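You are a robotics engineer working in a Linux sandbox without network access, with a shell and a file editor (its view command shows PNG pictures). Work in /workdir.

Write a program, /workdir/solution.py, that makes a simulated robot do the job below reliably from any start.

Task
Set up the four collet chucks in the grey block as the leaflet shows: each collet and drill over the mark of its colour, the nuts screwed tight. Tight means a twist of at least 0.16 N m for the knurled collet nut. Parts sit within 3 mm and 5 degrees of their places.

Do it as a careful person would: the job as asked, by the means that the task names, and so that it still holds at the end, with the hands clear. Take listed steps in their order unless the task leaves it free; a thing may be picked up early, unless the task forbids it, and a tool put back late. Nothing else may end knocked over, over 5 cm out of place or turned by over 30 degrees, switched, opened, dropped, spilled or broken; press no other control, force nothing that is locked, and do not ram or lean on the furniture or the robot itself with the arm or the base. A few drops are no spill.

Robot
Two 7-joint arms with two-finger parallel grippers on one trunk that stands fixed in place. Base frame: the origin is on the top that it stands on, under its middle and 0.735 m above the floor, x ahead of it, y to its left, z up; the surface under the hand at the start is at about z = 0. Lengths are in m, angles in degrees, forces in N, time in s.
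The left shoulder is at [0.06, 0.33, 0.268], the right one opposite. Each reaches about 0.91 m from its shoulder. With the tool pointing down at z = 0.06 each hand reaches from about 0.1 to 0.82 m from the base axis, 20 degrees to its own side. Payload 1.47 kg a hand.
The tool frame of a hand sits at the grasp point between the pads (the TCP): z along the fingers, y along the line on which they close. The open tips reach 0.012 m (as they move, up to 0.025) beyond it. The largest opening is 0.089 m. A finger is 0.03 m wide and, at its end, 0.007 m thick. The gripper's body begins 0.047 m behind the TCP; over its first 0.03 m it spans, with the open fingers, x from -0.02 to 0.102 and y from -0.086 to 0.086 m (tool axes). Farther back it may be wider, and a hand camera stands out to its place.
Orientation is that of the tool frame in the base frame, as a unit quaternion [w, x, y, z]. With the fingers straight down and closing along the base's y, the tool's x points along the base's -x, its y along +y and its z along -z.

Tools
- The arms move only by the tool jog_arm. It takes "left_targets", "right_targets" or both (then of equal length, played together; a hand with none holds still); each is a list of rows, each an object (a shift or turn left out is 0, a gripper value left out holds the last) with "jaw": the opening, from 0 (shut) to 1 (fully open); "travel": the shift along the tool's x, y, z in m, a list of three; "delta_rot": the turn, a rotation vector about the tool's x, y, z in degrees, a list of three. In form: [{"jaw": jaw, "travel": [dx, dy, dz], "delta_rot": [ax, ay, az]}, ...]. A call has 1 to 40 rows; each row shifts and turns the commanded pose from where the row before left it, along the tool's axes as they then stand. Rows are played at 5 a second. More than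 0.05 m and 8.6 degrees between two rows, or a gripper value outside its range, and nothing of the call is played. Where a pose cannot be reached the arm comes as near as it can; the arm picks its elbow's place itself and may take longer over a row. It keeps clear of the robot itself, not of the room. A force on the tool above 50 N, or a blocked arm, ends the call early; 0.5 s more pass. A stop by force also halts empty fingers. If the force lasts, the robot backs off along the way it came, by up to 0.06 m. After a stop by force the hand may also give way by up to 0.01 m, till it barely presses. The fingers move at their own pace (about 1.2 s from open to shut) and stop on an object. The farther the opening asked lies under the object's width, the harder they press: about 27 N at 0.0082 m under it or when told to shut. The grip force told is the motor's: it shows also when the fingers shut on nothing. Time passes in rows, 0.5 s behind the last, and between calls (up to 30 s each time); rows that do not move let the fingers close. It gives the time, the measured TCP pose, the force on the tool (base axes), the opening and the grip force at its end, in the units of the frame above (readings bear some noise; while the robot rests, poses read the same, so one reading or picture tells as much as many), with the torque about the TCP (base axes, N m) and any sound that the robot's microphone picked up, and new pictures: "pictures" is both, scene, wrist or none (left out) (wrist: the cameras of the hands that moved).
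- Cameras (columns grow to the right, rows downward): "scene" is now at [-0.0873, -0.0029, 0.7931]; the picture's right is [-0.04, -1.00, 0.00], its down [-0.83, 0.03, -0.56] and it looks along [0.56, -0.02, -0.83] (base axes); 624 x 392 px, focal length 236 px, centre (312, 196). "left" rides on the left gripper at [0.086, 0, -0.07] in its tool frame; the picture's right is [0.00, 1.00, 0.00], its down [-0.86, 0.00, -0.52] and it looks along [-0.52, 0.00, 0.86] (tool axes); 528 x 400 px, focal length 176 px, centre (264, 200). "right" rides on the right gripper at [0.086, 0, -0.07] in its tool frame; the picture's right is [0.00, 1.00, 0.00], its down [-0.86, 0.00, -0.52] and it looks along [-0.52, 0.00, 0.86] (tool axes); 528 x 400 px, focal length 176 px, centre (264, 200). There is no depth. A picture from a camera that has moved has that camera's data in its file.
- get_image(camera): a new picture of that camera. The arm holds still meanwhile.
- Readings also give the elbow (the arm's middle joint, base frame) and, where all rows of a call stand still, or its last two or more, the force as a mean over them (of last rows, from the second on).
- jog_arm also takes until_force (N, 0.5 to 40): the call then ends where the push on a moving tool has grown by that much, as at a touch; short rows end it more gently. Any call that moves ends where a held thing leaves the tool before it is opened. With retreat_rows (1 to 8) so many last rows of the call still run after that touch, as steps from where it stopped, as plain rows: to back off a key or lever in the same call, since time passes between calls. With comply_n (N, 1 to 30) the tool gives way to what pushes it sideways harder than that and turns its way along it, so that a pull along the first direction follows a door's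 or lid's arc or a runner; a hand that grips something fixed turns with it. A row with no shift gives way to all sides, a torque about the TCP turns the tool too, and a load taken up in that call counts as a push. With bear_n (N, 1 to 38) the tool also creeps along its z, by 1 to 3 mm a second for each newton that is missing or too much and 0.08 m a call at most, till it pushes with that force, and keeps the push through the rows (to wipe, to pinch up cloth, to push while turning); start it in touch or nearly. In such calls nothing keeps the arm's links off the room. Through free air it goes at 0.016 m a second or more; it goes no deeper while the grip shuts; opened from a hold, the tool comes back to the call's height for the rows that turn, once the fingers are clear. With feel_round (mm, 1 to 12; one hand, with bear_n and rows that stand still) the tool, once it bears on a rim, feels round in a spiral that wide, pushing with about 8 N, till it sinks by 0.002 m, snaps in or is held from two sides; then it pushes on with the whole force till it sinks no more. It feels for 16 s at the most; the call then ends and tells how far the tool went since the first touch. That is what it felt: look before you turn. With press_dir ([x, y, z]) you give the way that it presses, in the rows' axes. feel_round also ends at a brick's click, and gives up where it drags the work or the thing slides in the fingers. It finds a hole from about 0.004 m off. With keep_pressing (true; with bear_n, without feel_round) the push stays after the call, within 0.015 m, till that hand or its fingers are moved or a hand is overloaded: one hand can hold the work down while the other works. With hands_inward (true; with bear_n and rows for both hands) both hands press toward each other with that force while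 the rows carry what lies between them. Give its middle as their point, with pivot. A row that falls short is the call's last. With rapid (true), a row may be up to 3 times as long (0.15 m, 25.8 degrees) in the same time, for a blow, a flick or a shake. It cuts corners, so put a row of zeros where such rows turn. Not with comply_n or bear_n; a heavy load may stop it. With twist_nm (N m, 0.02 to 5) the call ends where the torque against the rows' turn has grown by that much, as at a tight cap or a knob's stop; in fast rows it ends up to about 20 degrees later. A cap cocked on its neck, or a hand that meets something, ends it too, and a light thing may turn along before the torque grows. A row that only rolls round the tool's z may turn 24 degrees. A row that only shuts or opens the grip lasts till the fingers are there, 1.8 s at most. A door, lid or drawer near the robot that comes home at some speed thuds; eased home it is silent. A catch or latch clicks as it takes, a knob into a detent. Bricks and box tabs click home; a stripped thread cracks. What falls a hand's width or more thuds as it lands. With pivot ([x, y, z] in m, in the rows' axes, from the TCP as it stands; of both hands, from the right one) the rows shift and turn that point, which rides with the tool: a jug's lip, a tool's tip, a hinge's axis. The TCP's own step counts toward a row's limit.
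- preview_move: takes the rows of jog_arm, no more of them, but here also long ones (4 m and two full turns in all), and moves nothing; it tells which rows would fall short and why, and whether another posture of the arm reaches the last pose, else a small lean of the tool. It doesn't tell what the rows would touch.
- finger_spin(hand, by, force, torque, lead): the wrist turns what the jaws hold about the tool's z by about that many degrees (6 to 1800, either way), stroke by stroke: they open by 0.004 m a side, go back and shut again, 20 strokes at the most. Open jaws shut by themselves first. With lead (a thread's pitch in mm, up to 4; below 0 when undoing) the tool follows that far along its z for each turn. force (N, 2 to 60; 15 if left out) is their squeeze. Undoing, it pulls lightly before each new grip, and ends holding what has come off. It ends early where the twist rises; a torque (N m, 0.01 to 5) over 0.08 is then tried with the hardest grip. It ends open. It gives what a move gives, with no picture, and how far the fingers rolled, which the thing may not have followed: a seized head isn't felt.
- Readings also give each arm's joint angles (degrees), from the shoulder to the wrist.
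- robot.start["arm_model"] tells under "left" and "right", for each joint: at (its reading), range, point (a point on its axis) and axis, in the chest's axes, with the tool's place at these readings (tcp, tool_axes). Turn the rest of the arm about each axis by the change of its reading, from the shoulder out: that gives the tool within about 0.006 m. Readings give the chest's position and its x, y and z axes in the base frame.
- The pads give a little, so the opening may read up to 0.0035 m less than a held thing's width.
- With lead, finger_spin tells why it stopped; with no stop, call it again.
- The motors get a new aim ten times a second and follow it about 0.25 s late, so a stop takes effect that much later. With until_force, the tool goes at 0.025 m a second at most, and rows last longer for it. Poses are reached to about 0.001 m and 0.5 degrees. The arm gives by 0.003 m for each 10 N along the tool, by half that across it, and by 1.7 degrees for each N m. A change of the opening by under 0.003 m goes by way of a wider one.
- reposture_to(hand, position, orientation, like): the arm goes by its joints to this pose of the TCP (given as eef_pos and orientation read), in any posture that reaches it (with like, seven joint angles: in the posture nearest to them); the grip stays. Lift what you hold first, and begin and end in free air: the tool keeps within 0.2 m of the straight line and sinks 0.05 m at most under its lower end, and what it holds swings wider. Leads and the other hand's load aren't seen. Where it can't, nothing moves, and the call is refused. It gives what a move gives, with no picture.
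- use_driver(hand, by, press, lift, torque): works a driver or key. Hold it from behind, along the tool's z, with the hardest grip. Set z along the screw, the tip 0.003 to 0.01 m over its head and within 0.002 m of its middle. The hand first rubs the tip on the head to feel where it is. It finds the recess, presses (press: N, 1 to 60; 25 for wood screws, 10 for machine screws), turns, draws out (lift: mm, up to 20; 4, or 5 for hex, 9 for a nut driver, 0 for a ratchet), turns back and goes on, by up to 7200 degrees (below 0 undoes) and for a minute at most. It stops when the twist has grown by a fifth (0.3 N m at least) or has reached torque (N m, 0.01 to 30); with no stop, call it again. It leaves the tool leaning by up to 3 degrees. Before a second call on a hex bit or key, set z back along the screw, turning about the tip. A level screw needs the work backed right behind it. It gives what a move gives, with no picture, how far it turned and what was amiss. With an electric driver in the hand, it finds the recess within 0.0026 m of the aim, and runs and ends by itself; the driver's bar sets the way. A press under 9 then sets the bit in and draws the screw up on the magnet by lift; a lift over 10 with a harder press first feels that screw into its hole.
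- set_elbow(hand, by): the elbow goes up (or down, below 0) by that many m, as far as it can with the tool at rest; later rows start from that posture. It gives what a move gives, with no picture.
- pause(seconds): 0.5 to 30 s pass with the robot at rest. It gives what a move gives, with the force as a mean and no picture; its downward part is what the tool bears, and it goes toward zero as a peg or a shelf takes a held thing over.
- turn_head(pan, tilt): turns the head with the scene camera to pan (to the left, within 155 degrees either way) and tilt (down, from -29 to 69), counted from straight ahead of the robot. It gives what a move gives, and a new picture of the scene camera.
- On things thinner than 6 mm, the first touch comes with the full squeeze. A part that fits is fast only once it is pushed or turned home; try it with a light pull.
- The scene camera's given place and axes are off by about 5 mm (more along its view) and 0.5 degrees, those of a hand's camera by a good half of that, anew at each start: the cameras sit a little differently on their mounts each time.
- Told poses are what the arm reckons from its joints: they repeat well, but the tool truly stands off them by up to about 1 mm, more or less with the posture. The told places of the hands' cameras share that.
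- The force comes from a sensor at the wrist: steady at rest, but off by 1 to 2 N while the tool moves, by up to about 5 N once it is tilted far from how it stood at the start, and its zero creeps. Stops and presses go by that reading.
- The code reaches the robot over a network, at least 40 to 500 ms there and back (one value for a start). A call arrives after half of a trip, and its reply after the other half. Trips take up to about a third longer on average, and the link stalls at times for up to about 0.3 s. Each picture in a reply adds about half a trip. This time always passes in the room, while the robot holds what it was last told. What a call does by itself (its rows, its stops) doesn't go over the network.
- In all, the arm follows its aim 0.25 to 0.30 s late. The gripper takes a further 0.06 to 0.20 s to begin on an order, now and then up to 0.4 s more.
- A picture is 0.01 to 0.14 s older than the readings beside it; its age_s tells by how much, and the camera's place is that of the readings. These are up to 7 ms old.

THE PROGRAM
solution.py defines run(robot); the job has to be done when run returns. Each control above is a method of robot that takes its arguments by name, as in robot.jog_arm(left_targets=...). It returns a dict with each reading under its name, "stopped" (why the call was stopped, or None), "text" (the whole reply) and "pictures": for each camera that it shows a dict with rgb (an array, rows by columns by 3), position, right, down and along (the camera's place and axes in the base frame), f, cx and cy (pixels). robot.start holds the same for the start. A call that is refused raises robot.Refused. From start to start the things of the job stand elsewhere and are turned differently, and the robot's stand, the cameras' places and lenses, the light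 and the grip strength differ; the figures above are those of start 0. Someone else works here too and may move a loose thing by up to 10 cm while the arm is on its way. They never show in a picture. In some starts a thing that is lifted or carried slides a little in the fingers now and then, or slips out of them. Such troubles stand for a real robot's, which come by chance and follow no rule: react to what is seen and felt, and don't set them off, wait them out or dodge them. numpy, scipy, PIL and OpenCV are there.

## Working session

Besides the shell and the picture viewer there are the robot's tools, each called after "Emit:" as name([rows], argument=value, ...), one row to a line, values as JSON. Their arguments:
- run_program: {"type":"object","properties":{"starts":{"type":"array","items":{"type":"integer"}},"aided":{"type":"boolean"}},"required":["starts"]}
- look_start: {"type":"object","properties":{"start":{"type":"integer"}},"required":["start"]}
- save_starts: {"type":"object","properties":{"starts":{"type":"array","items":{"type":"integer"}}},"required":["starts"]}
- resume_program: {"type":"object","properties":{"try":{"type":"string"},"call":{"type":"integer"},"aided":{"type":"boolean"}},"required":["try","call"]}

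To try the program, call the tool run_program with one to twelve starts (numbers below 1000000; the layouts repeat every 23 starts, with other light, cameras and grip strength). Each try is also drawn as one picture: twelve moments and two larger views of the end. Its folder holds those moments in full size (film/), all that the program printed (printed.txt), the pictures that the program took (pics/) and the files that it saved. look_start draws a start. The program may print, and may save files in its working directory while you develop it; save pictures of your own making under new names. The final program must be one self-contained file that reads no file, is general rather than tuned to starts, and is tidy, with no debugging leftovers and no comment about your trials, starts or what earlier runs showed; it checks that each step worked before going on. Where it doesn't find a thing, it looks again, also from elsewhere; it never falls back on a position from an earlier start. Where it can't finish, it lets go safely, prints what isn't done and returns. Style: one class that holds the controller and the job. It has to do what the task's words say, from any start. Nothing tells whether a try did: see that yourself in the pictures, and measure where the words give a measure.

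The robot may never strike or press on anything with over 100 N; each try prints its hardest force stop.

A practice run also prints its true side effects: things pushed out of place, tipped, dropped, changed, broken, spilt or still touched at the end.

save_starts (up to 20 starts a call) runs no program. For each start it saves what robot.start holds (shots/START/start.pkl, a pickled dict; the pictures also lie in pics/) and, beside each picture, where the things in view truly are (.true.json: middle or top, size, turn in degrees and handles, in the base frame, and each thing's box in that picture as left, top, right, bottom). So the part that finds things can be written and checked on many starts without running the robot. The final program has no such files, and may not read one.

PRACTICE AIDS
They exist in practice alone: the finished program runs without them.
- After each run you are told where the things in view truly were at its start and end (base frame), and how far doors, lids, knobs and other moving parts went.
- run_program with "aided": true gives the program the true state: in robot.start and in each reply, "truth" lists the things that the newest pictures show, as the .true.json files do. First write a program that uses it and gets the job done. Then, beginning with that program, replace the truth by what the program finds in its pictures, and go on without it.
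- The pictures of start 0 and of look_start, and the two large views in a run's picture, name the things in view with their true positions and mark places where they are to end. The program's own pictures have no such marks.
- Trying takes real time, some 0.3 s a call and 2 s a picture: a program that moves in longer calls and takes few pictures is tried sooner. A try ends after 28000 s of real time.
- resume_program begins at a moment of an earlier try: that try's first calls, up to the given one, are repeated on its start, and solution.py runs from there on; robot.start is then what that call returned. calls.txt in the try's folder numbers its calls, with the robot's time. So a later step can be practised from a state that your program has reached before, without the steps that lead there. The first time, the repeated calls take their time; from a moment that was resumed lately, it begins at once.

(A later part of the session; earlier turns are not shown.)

```bash
cd /workdir && cat src/00_head.py src/10_motion.py
```

```text
"""Sets up four collet chucks in their block: chucks, collets, drills, then the nuts, screwed tight.

A hand pose is [x, y, z, yaw, lean]: the point between the fingertips, the turn about the vertical
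(180 puts the hand camera on the far side) and the lean about the line on which the fingers close.
A part is a dict with its kind, its colour, its foot and axes (z runs from the foot to the head) and, once it is
set in, its station: the hole of the block with the mark of that colour. A view is a picture with its camera's data.
"""
import collections
import contextlib
import functools
import itertools

import cv2
import numpy as np
from scipy import ndimage
from scipy.optimize import least_squares
from scipy.spatial.transform import Rotation

# Measures of the robot.
SIDE = {"left": 1, "right": -1}
OTHER = {"left": "right", "right": "left"}
UPPER_ARM, FOREARM, WRIST_OFFSET, HAND_LENGTH = 0.2977, 0.3512, 0.076, 0.2715
UPPER_ARM_CRANK, FOREARM_CRANK = np.radians([10.2, 12.7])
EASY_JOINTS = np.array([(-90, 90), (-43, 90), (-1, 1), (46, 179), (-95, 95), (22, 150), (-165, 165)])
LONGEST_ROW, WIDEST_ROW, USUAL_TURN = 0.049, 8.45, 8.0
FULL_GAP, HALF_PAD = 0.0888, 0.015
TIP = np.array([0.0, 0.0, 0.0245])
CAMERA = np.array([0.086, 0.0, -0.07])
UP = np.array([0.0, 0.0, 1.0])

# How the colours look in a picture: hue, its spread and least saturation; the mix of channels that brings each out.
COLOURS = ("red", "yellow", "green", "blue")
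PAINT = {"red": (1, 14, 0.42), "yellow": (46, 10, 0.55), "green": (120, 45, 0.3), "blue": (230, 24, 0.36)}
CONTRAST = {"red": (1.0, -0.7, -0.3), "yellow": (0.5, 0.5, -1.0), "green": (-0.8, 1.0, -0.2),
            "blue": (-0.8, -0.2, 1.0), "dark": (-0.34, -0.33, -0.33)}
FAINTEST_EDGE, RING_POINTS = 2.5, 60
SIGHT_LINE = np.geomspace(0.0005, 0.11, 22)

# Measures of the block, in its own frame: y runs along the row of holes.
PITCH = 0.075
RAIL_TOP = 0.0515
MARK_OFFSET, MARK_LENGTH, MARK_WIDTH = 0.02625, 0.044, 0.0065
BLOCK_HALF = (0.037, 0.152)
LANE_OFFSET, LANE_HALF_LENGTH = 0.08, 0.21

# Measures of the parts, from the foot up.
DRILL_RADIUS = {"red": 0.003, "yellow": 0.004, "green": 0.005, "blue": 0.006}
DRILL_LENGTH = {"red": 0.090, "yellow": 0.096, "green": 0.102, "blue": 0.108}
FLATS, SHANK_WIDTH, NUT_WIDTH = 0.0196, 0.020, 0.0414
# The ways in which a part rests: its axis' angle from the vertical and the height of its foot.
RESTS = {"chuck": [(0, 0.0), (90, 0.0196), (180, 0.086)], "collet": [(0, 0.0), (81, 0.0092), (180, 0.035)],
         "drill": [(90, 0.0045)], "nut": [(0, 0.0), (90, 0.021), (180, 0.023)]}
# The heights at which fallen parts are looked for, and how far a part may be from the blob that it makes.
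FALLEN_LEVELS = (0.008, 0.022, 0.038, 0.056, 0.075)
BLOB_ERROR = {"chuck": 0.033, "collet": 0.0045, "drill": 0.0045, "nut": 0.018}

# Measures of the holders, the leaflet's stand and the table round the block.
HOLDER_FLOOR, HOLDER_TOP, TALLEST_LOOSE = 0.005, 0.033, 0.12
HOLDER_MARGIN = {"chuck": 0.032, "drill": 0.026}
LEAFLET_HALF_WIDTH, LEAFLET_DEPTH, LEAFLET_HEEL, LEAFLET_TOP = 0.21, 0.148, 0.046, 0.265
WORK_HALF_WIDTH, WORK_DEPTH = 0.47, 0.185

# How standing parts are taken: the opening to come with, the hand's leans, and the fingertips' height over the foot.
OPENING = {"chuck": 0.056, "collet": 0.042, "drill": 0.024, "nut": 0.058}
LEANS = {"chuck": (0, -12), "collet": (0, -15), "drill": (0, -15, -30), "nut": (-27,)}
GRIP_HEIGHT = {"chuck": 0.060, "collet": 0.018, "drill": 0.055, "nut": 0.0095}
LEAST_LEAN, MOST_LEAN = -41, 58

# How the parts are set in, in the leaflet's order: the push, the room left under them on the way, and the height
# of the foot on the rim, deep enough to let go, and in its seat.
KINDS = ("chuck", "collet", "drill", "nut")
PUSH = {"chuck": 10, "collet": 5, "drill": 5, "nut": 6}
HEADROOM = {"chuck": 0.018, "collet": 0.018, "drill": 0.055, "nut": 0.018}
RIM = {"chuck": 0.044, "collet": 0.092, "drill": 0.1055, "nut": 0.1055}
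DEEP = {"chuck": 0.008, "collet": 0.085, "drill": 0.080, "nut": 0.0888}
SEAT = {"chuck": 0.006, "collet": 0.0702, "drill": 0.070, "nut": 0.0865}
# The offsets with which a hole is felt for, and the turns with which a chuck's flats are.
PECKS = 0.001 * np.array([(0, 0), (2.2, 0), (-2.2, 0), (0, 2), (0, -2), (2, 2), (-2, 2), (-2, -2), (2, -2),
                          (4.4, 0), (-4.4, 0), (6.5, 0), (-6.5, 0)])
WIGGLES = sorted(range(-10, 11, 2), key=abs)
MOST_ATTEMPTS = 12

# How the nuts are screwed down.
SCREWING_HEIGHT, SCREWING_LEAN, SCREWING_GAP = 0.089, -40.0, 0.05
THREAD_TURN, MOST_TURN, TIGHT_SEAT = 1020.0, 1600.0, 0.082
# The twist to aim for, and the least that two strokes in a row must take; the task asks for 0.16 N m.
TIGHT_TWIST, ENOUGH_TWIST = 0.30, 0.22


def about(axis, degrees):
    return cv2.Rodrigues(np.radians(degrees) * np.eye(3)["xyz".index(axis)])[0]


def tool_axes(yaw, lean):
    return about("z", yaw) @ np.diag([-1.0, 1.0, -1.0]) @ about("y", lean)


def wrapped(degrees, period=360.0):
    return (degrees + period / 2) % period - period / 2


def unit(vectors):
    return vectors / (np.linalg.norm(vectors, axis=-1, keepdims=True) + 1e-12)


def angle_between(first, second, axis):
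    return np.arctan2(np.cross(first, second) @ axis, first @ second)


def past_corner(first, second):
    """The distance from a square corner, given those from its two faces."""
    return np.where((first > 0) & (second > 0), np.sqrt(first ** 2 + second ** 2), np.maximum(first, second))


def raised(pose, by):
    return np.add(pose, [0, 0, by, 0, 0])


def at_height(pose, z):
    return np.array([pose[0], pose[1], z, pose[3], pose[4]])


def ring(height, radius, flats):
    """Points round the z axis, on a circle that is cut off by two flats."""
    angles = np.linspace(0, 2 * np.pi, RING_POINTS, endpoint=False)
    x, y = radius * np.cos(angles), np.clip(radius * np.sin(angles), -flats, flats)
    return np.column_stack([x, y, np.full(RING_POINTS, height)])


@functools.cache
def pieces(kind, colour):
    """A part as convex pieces: how each stands out in a picture, its (height, radius) profile and its corners.

    The first piece is the one to spot the part by; a profile of one entry is the mouth of a hole.
    """
    if kind == "chuck":
        shape = [("dark", [(0.040, 0.0245), (0.056, 0.0245)]),
                 ("any", [(0.0714, 0.0158), (0.085, 0.0158), (0.086, 0.0148)]), ("dark", [(0.086, 0.0127)]),
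                 ("any", [(0.056, 0.0148), (0.0714, 0.0148)]), ("any", [(0.0, 0.01), (0.040, 0.01)])]
    elif kind == "collet":
        shape = [(colour, [(0.0234, 0.0126), (0.0297, 0.0126), (0.035, 0.0096)]),
                 ("any", [(0.0, 0.0095), (0.022, 0.0113)]),
                 ("not " + colour, [(0.035, DRILL_RADIUS[colour] + 0.001)]), ("any", [(0.0, 0.0094)])]
    elif kind == "drill":
        radius, length = DRILL_RADIUS[colour] - 0.0002, DRILL_LENGTH[colour] - 0.0005
        shape = [("band of " + colour, [(0.038, radius), (0.048, radius)]),
                 ("any", [(0.0, radius), (length - 0.6 * radius, radius), (length, 0.0)])]
    else:
        shape = [("dark", [(0.0, 0.0197), (0.001, 0.0206), (0.0175, 0.0206), (0.023, 0.0177)]),
                 ("dark", [(0.023, 0.0106)]), ("dark", [(0.0, 0.0165)])]
    flats = FLATS if kind == "chuck" else np.inf
    return [(channel, np.array(profile), np.concatenate([ring(height, radius, flats) for height, radius in profile]))
            for channel, profile in shape]


def shape_of(part):
    return pieces(part["kind"], part["colour"])


def new_part(kind, colour, foot, axes):
    return {"kind": kind, "colour": colour, "foot": np.asarray(foot, float), "axes": axes,
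            "identity": object(), "station": None, "stood at": None}


def width_of(part):
    return {"chuck": 0.031, "collet": 0.0255, "nut": NUT_WIDTH}.get(part["kind"]) or 2 * DRILL_RADIUS[part["colour"]]


def corners_of(part):
    return part["foot"] + np.concatenate([corners[::5] for _, _, corners in shape_of(part)]) @ part["axes"].T


def turned(part, rotation, pivot):
    return dict(part, foot=pivot + rotation @ (part["foot"] - pivot), axes=rotation @ part["axes"])


def heading_of(vector):
    return np.degrees(np.arctan2(vector[1], vector[0]))


def along_part(part, height):
    return part["foot"] + height * part["axes"][:, 2]


def eye_height(kind, colour):
    return pieces(kind, colour)[0][1][[0, -1], 0].mean()


def eye_catcher(part):
    """The middle of the piece that a part is spotted by."""
    return along_part(part, eye_height(part["kind"], part["colour"]))


def reversed_part(part):
    return turned(part, part["axes"] @ about("x", 180) @ part["axes"].T, eye_catcher(part))


def prisms_of(part):
    """Upright prisms (centre, yaw, half sizes, radius of rounding, top) that enclose a part."""
    axis, prisms = part["axes"][:, 2], []
    level, steep = np.hypot(*axis[:2]), abs(axis[2])
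    for profile in (profile for _, profile, _ in shape_of(part) if len(profile) > 1):
        (first, last), radius = profile[[0, -1], 0], profile[:, 1].max()
        half = (last - first) / int((last - first) * level / 0.02 + 1) / 2
        for height in np.arange(first + half, last, 2 * half):
            centre = along_part(part, height)
            prisms.append((centre[:2], heading_of(axis), (half * level, radius * (1 - steep)), radius * steep,
                           centre[2] + half * steep + radius * level))
    return prisms


def tilt_of(part):
    return np.degrees(np.arccos(np.clip(part["axes"][2, 2], -1, 1)))


def on_end(part):
    return abs(tilt_of(part) - 90) > 80


def upright(part):
    return tilt_of(part) < 10


def settled(part):
    """A part as it comes to rest on the table."""
    tilt, height = min(RESTS[part["kind"]], key=lambda rest: abs(rest[0] - tilt_of(part)))
    hinge = unit(np.cross(UP, part["axes"][:, 2]))
    part = turned(part, cv2.Rodrigues(np.radians(tilt - tilt_of(part)) * hinge)[0], eye_catcher(part))
    return dict(part, foot=np.append(part["foot"][:2], height))


def slant_of(axis):
    """The lean at which the hand holds a part upright, given the part's axis in the tool's frame."""
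    return np.degrees(np.arctan2(axis[0], -axis[2]))


def least_opening(part, pose):
    """The opening with which the fingers just get round a part."""
    on_shank = part["kind"] == "chuck" and (pose[:3] - eye_catcher(part)) @ part["axes"][:, 2] < 0
    return (SHANK_WIDTH if on_shank else width_of(part)) + 0.007


def resting_leans(kind, slant):
    """The leans at which a part that is held at a slant can be put on the table, standing if possible."""
    leans = [(wrapped(slant + sense * tilt), 40 if tilt % 180 and kind != "nut" else 0)
             for tilt, _ in RESTS[kind] for sense in (1, -1)]
    return [np.clip(lean, LEAST_LEAN, MOST_LEAN) for lean, fall in leans if LEAST_LEAN - fall < lean < MOST_LEAN + fall]


def detours(kind, slant):
    """How often a part that is held at a slant must be put down before it can be set in."""
    if LEAST_LEAN < slant < LEANS[kind][0] + 5:
        return 0
    return min((1 + (abs(wrapped(lean - slant)) > 170) for lean in resting_leans(kind, slant)), default=np.inf)


def grip_heights(part, slant):
    """How far from its foot the fingertips may meet the axis of a fallen part, clear of a chuck's flange."""
    kind, across, along = part["kind"], abs(np.sin(np.radians(slant))), np.cos(np.radians(slant))
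    if kind == "chuck":
        leaning_away, leaning_over = HALF_PAD * across, (HALF_PAD + 0.022 * abs(along)) / (across + 0.001)
        heights = [face + sense * (leaning_away if sense * along > 0 else leaning_over)
                   for face, sense in ((0.059, 1), (0.038, -1))]
        return [height for height in heights if 0.008 < height < 0.08]
    if kind == "drill":
        return [0.046] + [0.025, 0.07] * bool(across > 0.9)
    middle = GRIP_HEIGHT[kind] + (0.003 if kind == "collet" else 0.001) * across
    return [middle] + [eye_height(kind, part["colour"]) + shift for shift in (0, -0.011, 0.011) if across > 0.9]


class ChuckSetter:
    """The controller of both arms and the job."""

    def __init__(self, robot):
        self.robot = robot
        self.mishaps = (RuntimeError, ValueError, cv2.error, robot.Refused)
        self.state = robot.start
        self.aim = {hand: self.measured(hand) for hand in SIDE}
        self.pose = {hand: self.measured_pose(hand) for hand in SIDE}
        self.mount = {hand: np.zeros(6) for hand in SIDE}
        self.held = {hand: None for hand in SIDE}
        self.block = None
        self.order = COLOURS
        self.parts = []
        self.fixtures = {}
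        self.holes = collections.defaultdict(list)
        self.leaflet = None
        self.last_seen = np.array([0.45, 0.0])
        self.attempts = collections.Counter()
        self.failed_grasps = []
        self.tight = set()

    # ------------------------------------------------------------------ arms

    def measured(self, hand):
        """The TCP's position and the tool's axes as the arm tells them."""
        w, x, y, z = self.state[hand + "_orientation"]
        return np.array(self.state[hand + "_eef_pos"]), Rotation.from_quat([x, y, z, w]).as_matrix()

    def measured_pose(self, hand):
        """The hand pose, its yaw counted as far round as the wrist is wound."""
        position, axes = self.measured(hand)
        tip = position + axes @ TIP
        yaw = np.degrees(np.arctan2(-axes[0, 1], axes[1, 1]))
        wound = self.easy_yaw(hand, tip) + SIDE[hand] * self.state[hand + "_joint angles"][6]
        return np.array([*tip, wound + wrapped(yaw - wound), np.degrees(np.arctan2(axes[2, 0], -axes[2, 2]))])

    def gap(self, hand):
        return self.state[hand + "_finger_gap"]

    def force(self, hand):
        return np.array(self.state[hand + "_contact_force"])

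    def shoulder(self, hand):
        return np.array([0.06, 0.33 * SIDE[hand], 0.268])

    def easy_yaw(self, hand, place):
        """The yaw at which the last wrist joint stands in the middle of its range."""
        dx, dy = np.asarray(place)[:2] - self.shoulder(hand)[:2]
        return 180.0 + np.degrees(np.arctan2(dy, dx))

    def posture(self, hand, pose):
        """The joint angles that give a pose with the elbow straight above the line to the wrist."""
        ahead, _, along = tool_axes(*pose[3:]).T
        reach = pose[:3] - HAND_LENGTH * along - self.shoulder(hand)
        forearm = reach * [1, 1, 0]
        for _ in range(6):
            offset = unit(forearm - (forearm @ along) * along)
            wrist = reach - WRIST_OFFSET * offset
            stretch, heading = np.linalg.norm(wrist), np.arctan2(wrist[1], wrist[0])
            spread = (UPPER_ARM ** 2 + stretch ** 2 - FOREARM ** 2) / (2 * UPPER_ARM * stretch)
            rise = np.arcsin(wrist[2] / stretch) + np.arccos(np.clip(spread, -1, 1))
            outward, upward = np.hypot(*wrist[:2]) - UPPER_ARM * np.cos(rise), wrist[2] - UPPER_ARM * np.sin(rise)
            slope = np.arctan2(upward, outward) - FOREARM_CRANK
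            forearm = np.array([np.cos(heading) * np.cos(slope), np.sin(heading) * np.cos(slope), np.sin(slope)])
        pitch, side = np.pi / 2 - UPPER_ARM_CRANK - rise, SIDE[hand]
        roll = angle_between(np.cross(UP, forearm), np.cross(forearm, along), forearm)
        return np.degrees([-side * heading, pitch, 0.0, np.pi / 2 - pitch - slope, -side * roll,
                           np.arccos(forearm @ along), -side * angle_between(offset, ahead, along)])

    def arm_room(self, hand, joints):
        """How far the upper arm, which is wider than it is thick, stays from the leaflet's top edge."""
        if self.leaflet is None:
            return np.inf
        top, axes = self.leaflet
        edge = top - self.shoulder(hand) + np.outer(np.linspace(-1, 1, 21) * LEAFLET_HALF_WIDTH, axes[:, 1])
        under, aside, _ = (edge @ about("z", -SIDE[hand] * joints[0]) @ about("y", joints[1])).T
        return np.hypot(under, np.maximum(np.abs(aside) - 0.035, 0)).min() - 0.053

    def reaches(self, hand, pose, margin=0.006):
        """Whether the arm takes a pose with ease, clear of the leaflet and with its elbow not behind the robot."""
        joints = self.posture(hand, pose)
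        return (all(EASY_JOINTS[:, 0] < joints) and all(joints < EASY_JOINTS[:, 1])
                and self.arm_room(hand, joints) > margin and abs(pose[3] - self.easy_yaw(hand, pose)) < 145)

    def straighten(self, hand, pose=None):
        """Goes by the joints to a pose in free air, with the elbow straight up."""
        pose = self.pose[hand] if pose is None else np.asarray(pose, float)
        axes = tool_axes(*pose[3:])
        self.state = self.robot.reposture_to(hand=hand, position=(pose[:3] - axes @ TIP).tolist(),
                                             orientation=np.roll(Rotation.from_matrix(axes).as_quat(), 1).tolist(),
                                             like=self.posture(hand, pose).round(1).tolist())
        self.pose[hand], self.aim[hand] = pose, (pose[:3] - axes @ TIP, axes)
        if self.state["stopped"]:
            self.pose[hand], self.aim[hand] = self.measured_pose(hand), self.measured(hand)
            raise RuntimeError(self.state["stopped"])

    def jog(self, hand, rows, **options):
        """Plays rows; returns why they were stopped, if they were."""
        for first in range(0, len(rows), 40):
            self.state = self.robot.jog_arm(**{hand + "_targets": rows[first:first + 40]}, **options)
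            if self.state["stopped"]:
                break
        return self.state["stopped"]

    def rows_through(self, hand, poses, step, turn):
        """Rows that lead through the poses, the hand poses on the way, and the aim that they leave."""
        position, axes = self.aim[hand]
        rows, track = [], [self.pose[hand]]
        for goal in poses:
            start, change = track[-1], np.asarray(goal, float) - track[-1]
            swing = np.hypot(*change[3:])
            count = int(np.ceil(max(np.linalg.norm(change[:3]) / step, swing / turn, 1) - 1e-6))
            for pose in start + change * np.linspace(0, 1, count + 1)[1:, None]:
                goal_axes = tool_axes(*pose[3:])
                while True:
                    shift = axes.T @ (pose[:3] - goal_axes @ TIP - position)
                    rotation = Rotation.from_matrix(axes.T @ goal_axes).as_rotvec(degrees=True)
                    needed = int(max(np.linalg.norm(shift) / LONGEST_ROW, np.linalg.norm(rotation) / WIDEST_ROW)) + 1
                    # The robot rounds the rows, so the aim is carried on from the rounded values.
                    shift, rotation = np.round(shift / needed, 4), np.round(rotation / needed, 1)
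                    rows.append({"travel": shift.tolist(), "delta_rot": rotation.tolist()})
                    position = position + axes @ shift
                    axes = axes @ Rotation.from_rotvec(rotation, degrees=True).as_matrix()
                    if needed == 1:
                        break
                track.append(pose)
        return rows, np.array(track), (position, axes)

    def move(self, hand, *poses, step=0.04, turn=USUAL_TURN, gap=None, **options):
        """Moves through the poses in straight lines; returns whether a stop that was asked for ended it."""
        rows, track, aim = self.rows_through(hand, poses, step, turn)
        if gap is not None:
            rows[0]["jaw"] = min(1.0, gap / FULL_GAP)
        stopped = self.jog(hand, rows, **options)
        reached, pose = self.measured_pose(hand), track[-1]
        if stopped:
            fine = ndimage.zoom(track, (20, 1), order=1)
            pose = fine[np.argmin(np.linalg.norm((fine - reached) * [1, 1, 1, 0.002, 0.002], axis=1))]
            aim = pose[:3] - tool_axes(*pose[3:]) @ TIP, tool_axes(*pose[3:])
        short = np.linalg.norm(reached[:3] - pose[:3]) > 0.006 or np.abs(reached[3:] - pose[3:]).max() > 4
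        if short or "the measured one" in (stopped or ""):
            pose, aim = reached, self.measured(hand)
        self.pose[hand], self.aim[hand] = pose, aim
        if stopped and (not options or "blocked" in stopped or "left the tool" in stopped):
            raise RuntimeError(stopped)
        if short and not options:
            raise RuntimeError("the %s hand fell short of its aim" % hand)
        return bool(stopped)

    def set_gap(self, hand, gap):
        """Opens or shuts the fingers and returns the opening that they came to."""
        self.jog(hand, [{"jaw": min(1.0, gap / FULL_GAP)}])
        return self.gap(hand)

    def lower(self, hand, z, force, step=0.003):
        """Lowers the fingertips to a height or to a touch, and returns the height reached."""
        self.move(hand, at_height(self.pose[hand], z), step=step, until_force=force)
        return self.measured_pose(hand)[2]

    # ------------------------------------------------------------------ room for the hands

    @staticmethod
    def finger_boxes(gap):
        """Boxes (low and high corner, tool frame) that enclose both fingers with their links."""
        pad = gap / 2
        tip = np.interp(gap, [0.026, 0.042, 0.06, FULL_GAP], [0.0253, 0.024, 0.0212, 0.012])
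        knuckle = np.interp(gap, [0.0, 0.02, 0.05, FULL_GAP], [0.054, 0.063, 0.076, 0.086])
        boxes = [[(-0.015, pad, tip - 0.037), (0.015, pad + 0.007, tip)],
                 [(-0.008, pad + 0.007, tip - 0.045), (0.008, pad + 0.014, tip - 0.008)],
                 [(-0.0135, min(pad, 0.028), -0.05), (0.0135, pad + 0.019, tip - 0.037)]]
        for share in (0.25, 0.5, 0.75, 1.0):
            y = pad + 0.019 + share * (knuckle - pad - 0.019)
            boxes.append([(-0.006, y - 0.009, -0.07), (0.006, y, tip - 0.038 - 0.029 * share)])
        boxes = np.array(boxes)
        return np.concatenate([boxes, boxes * [1, -1, 1]])

    def hand_points(self, gap):
        """Points on the edges, undersides and backs of the fingers, the gripper's body, the camera and the wrist."""
        body = [[(-0.021, -0.053, -0.06), (0.028, 0.053, -0.047)], [(-0.03, -0.053, -0.15), (0.036, 0.053, -0.068)],
                [(-0.057, -0.018, -0.12), (-0.03, 0.018, -0.08)], [(0.07, -0.022, -0.1), (0.104, 0.022, -0.064)],
                [(-0.045, -0.04, -0.29), (0.045, 0.04, -0.155)]]
        points = []
        for low, high in [*self.finger_boxes(gap), *np.array(body)]:
            wide = np.abs(high - low)[1] > 0.03
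            spacing = 0.008 if wide else 0.004
            lines = [np.linspace(a, b, int(abs(b - a) / spacing) + 2) for a, b in zip(low, high)]
            grid = np.stack(np.meshgrid(*lines, indexing="ij"), -1)
            points += [grid[:, :, -1], grid[[0, 0, -1, -1], [0, -1, 0, -1]], grid[:int(wide), :, ::2]]
        return np.concatenate([p.reshape(-1, 3) for p in points]) - TIP

    def distances(self, points, spare=()):
        """How far each point is from everything known that stands on the table."""
        least = np.ones(len(points))
        if self.leaflet is not None:
            ahead, aside, above = ((points - self.leaflet[0]) @ self.leaflet[1]).T
            before = (ahead * LEAFLET_TOP + above * LEAFLET_DEPTH) / np.hypot(LEAFLET_TOP, LEAFLET_DEPTH)
            least = np.max([before, np.abs(aside) - LEAFLET_HALF_WIDTH, above], axis=0)
        low, high = points[:, :2].min(axis=0) - 0.07, points[:, :2].max(axis=0) + 0.07
        spared = [part["identity"] for part in (*spare, *self.held.values()) if part]
        near = [prism for part in self.parts if part["identity"] not in spared for prism in prisms_of(part)
                if all(low < prism[0]) and all(prism[0] < high)]
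        for centre, yaw, half, radius, top in [*self.fixtures.values(), *near]:
            x, y = (np.abs((points[:, :2] - centre) @ about("z", yaw)[:2, :2]) - half).T
            least = np.minimum(least, past_corner(past_corner(x, y) - radius, points[:, 2] - top))
        return least

    def clearance(self, points, spare=()):
        return self.distances(points, spare).min()

    def room(self, pose, points, spare=()):
        return self.clearance(pose[:3] + points @ tool_axes(*pose[3:]).T, spare)

    def best_pose(self, hand, poses, gap, spare=(), enough=0.008, least=0.0015):
        """Of the poses, in their order, the first with enough room, else the one with the most."""
        points = self.hand_points(gap)
        best, most = None, least
        for pose in poses:
            pose = np.asarray(pose, float)
            if self.reaches(hand, pose) and self.reaches(hand, at_height(pose, max(pose[2], 0.18))):
                room = self.room(pose, points, spare)
                if room >= enough:
                    return pose
                if room > most:
                    best, most = pose, room
        return best

    def way_across(self, hand, start, goal, gap=None, by_joints=False):
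        """Four poses from above a start to above a goal, just high enough for the hand and its load to pass.

        A lean that raises the camera is given up and taken up on the spot.
        """
        points = self.hand_points(max(self.gap(hand), gap or 0))[::3]
        if self.held[hand]:
            load = self.held[hand]["grip"]
            slid = corners_of(load) - (HEADROOM[load["kind"]] - min(HEADROOM.values())) * load["axes"][:, 2]
            points = np.concatenate([points, corners_of(load), slid])
        stages = [start, np.append(start[:4], min(start[4], 0)), np.append(goal[:4], min(goal[4], 0)), goal]
        legs = [np.linspace(a, b, int(np.linalg.norm((b - a) / [0.012, 0.012, 1, 10, 10])) + 2)
                for a, b in zip(stages, stages[1:])]
        if by_joints:
            ends = (legs[1][[0, -1], :2] - self.shoulder(hand)[:2]) @ [1, 1j]
            arc = np.linspace(*np.abs(ends), len(legs[1])) * np.exp(1j * np.linspace(*np.angle(ends), len(legs[1])))
            legs[1][:, :2] = self.shoulder(hand)[:2] + np.column_stack([arc.real, arc.imag])
        swept = np.concatenate([at_height(pose, 0)[:3] + points @ tool_axes(*pose[3:]).T
                                for leg in legs for pose in leg])
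        height = max(start[2], goal[2])
        while self.clearance(swept + height * UP) < (0.025 if by_joints else 0.014) and height < 0.33:
            height += 0.006
        return [at_height(pose, height) for pose in stages]

    def sweep(self, hand, poses, step):
        """Moves through free air. The upper arm rolls as the wrist swings, so near the leaflet it goes in stages."""
        _, track, _ = self.rows_through(hand, poses, step, USUAL_TURN)
        near = min(self.arm_room(hand, self.posture(hand, pose)) for pose in track) < 0.05
        swung = np.cumsum(np.hypot(*np.diff(track[:, 3:], axis=0).T))
        for stage in np.split(track[1:], np.flatnonzero(np.diff(near * swung // 45)) + 1):
            self.move(hand, *stage, step=step)
            if abs(self.state[hand + "_joint angles"][2]) > (10 if near else 15):
                with contextlib.suppress(self.robot.Refused):
                    self.straighten(hand)

    def travel(self, hand, goal, gap=None, via=()):
        """Goes up, across and down to a pose; a load may be taken by way of other poses."""
        start, goal, part = self.pose[hand], np.asarray(goal, float), self.held[hand]
        far, route, step = np.linalg.norm((goal - start)[:2]) > 0.05, [start], 0.025 if part else 0.04
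        for pose in via:
            route += self.way_across(hand, route[-1], pose)
        up, leaving, arriving, over = self.way_across(hand, route[-1], goal, gap, by_joints=far and not part)
        if part or not far:
            route = [pose for before, pose in zip(route, route[1:]) if any(pose != before)]
            self.sweep(hand, [*route, up, leaving, arriving], step)
        else:
            if np.abs(leaving - start).max() > 0.001:
                self.move(hand, up, leaving)
            self.straighten(hand, arriving)
        if goal[4] > 0:
            self.sweep(hand, [over], step)
        if gap and abs(gap - self.gap(hand)) > 0.003:
            self.set_gap(hand, gap)
        if over[2] > max(goal[2], TALLEST_LOOSE) + 0.001:
            self.move(hand, at_height(goal, max(goal[2], TALLEST_LOOSE)), step=step)
        if self.pose[hand][2] > goal[2] + 0.001 and self.lower(hand, goal[2], 6, step=0.005) > goal[2] + 0.004:
            raise RuntimeError("the %s hand met something on its way down" % hand)

    def park(self, hand):
        """Takes a hand to its own side, out of the way of the other."""
        middle = 0.0 if self.block is None else self.block[1]
        y = max(middle + 0.36, 0.33) if hand == "left" else min(middle - 0.36, -0.31)
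        goal = np.array([0.46, y, 0.23, 180.0, 0.0])
        if np.abs(goal - self.pose[hand]).max() > 0.02:
            self.travel(hand, goal, gap=None if self.held[hand] else 0.03)

    def park_both(self):
        for hand in SIDE:
            self.park(hand)

    def use(self, hand):
        self.park(OTHER[hand])

    def unwind(self):
        """Brings both arms to their own sides, and turns the wrists back from the ends of their range."""
        for hand in SIDE:
            wound = self.pose[hand][3] - self.easy_yaw(hand, self.pose[hand])
            self.straighten(hand, [0.46, 0.31 * SIDE[hand], 0.25, 180 + np.clip(wound, -150, 150), 0])
            self.move(hand, [0.46, 0.31 * SIDE[hand], 0.23, 180, 0])
```

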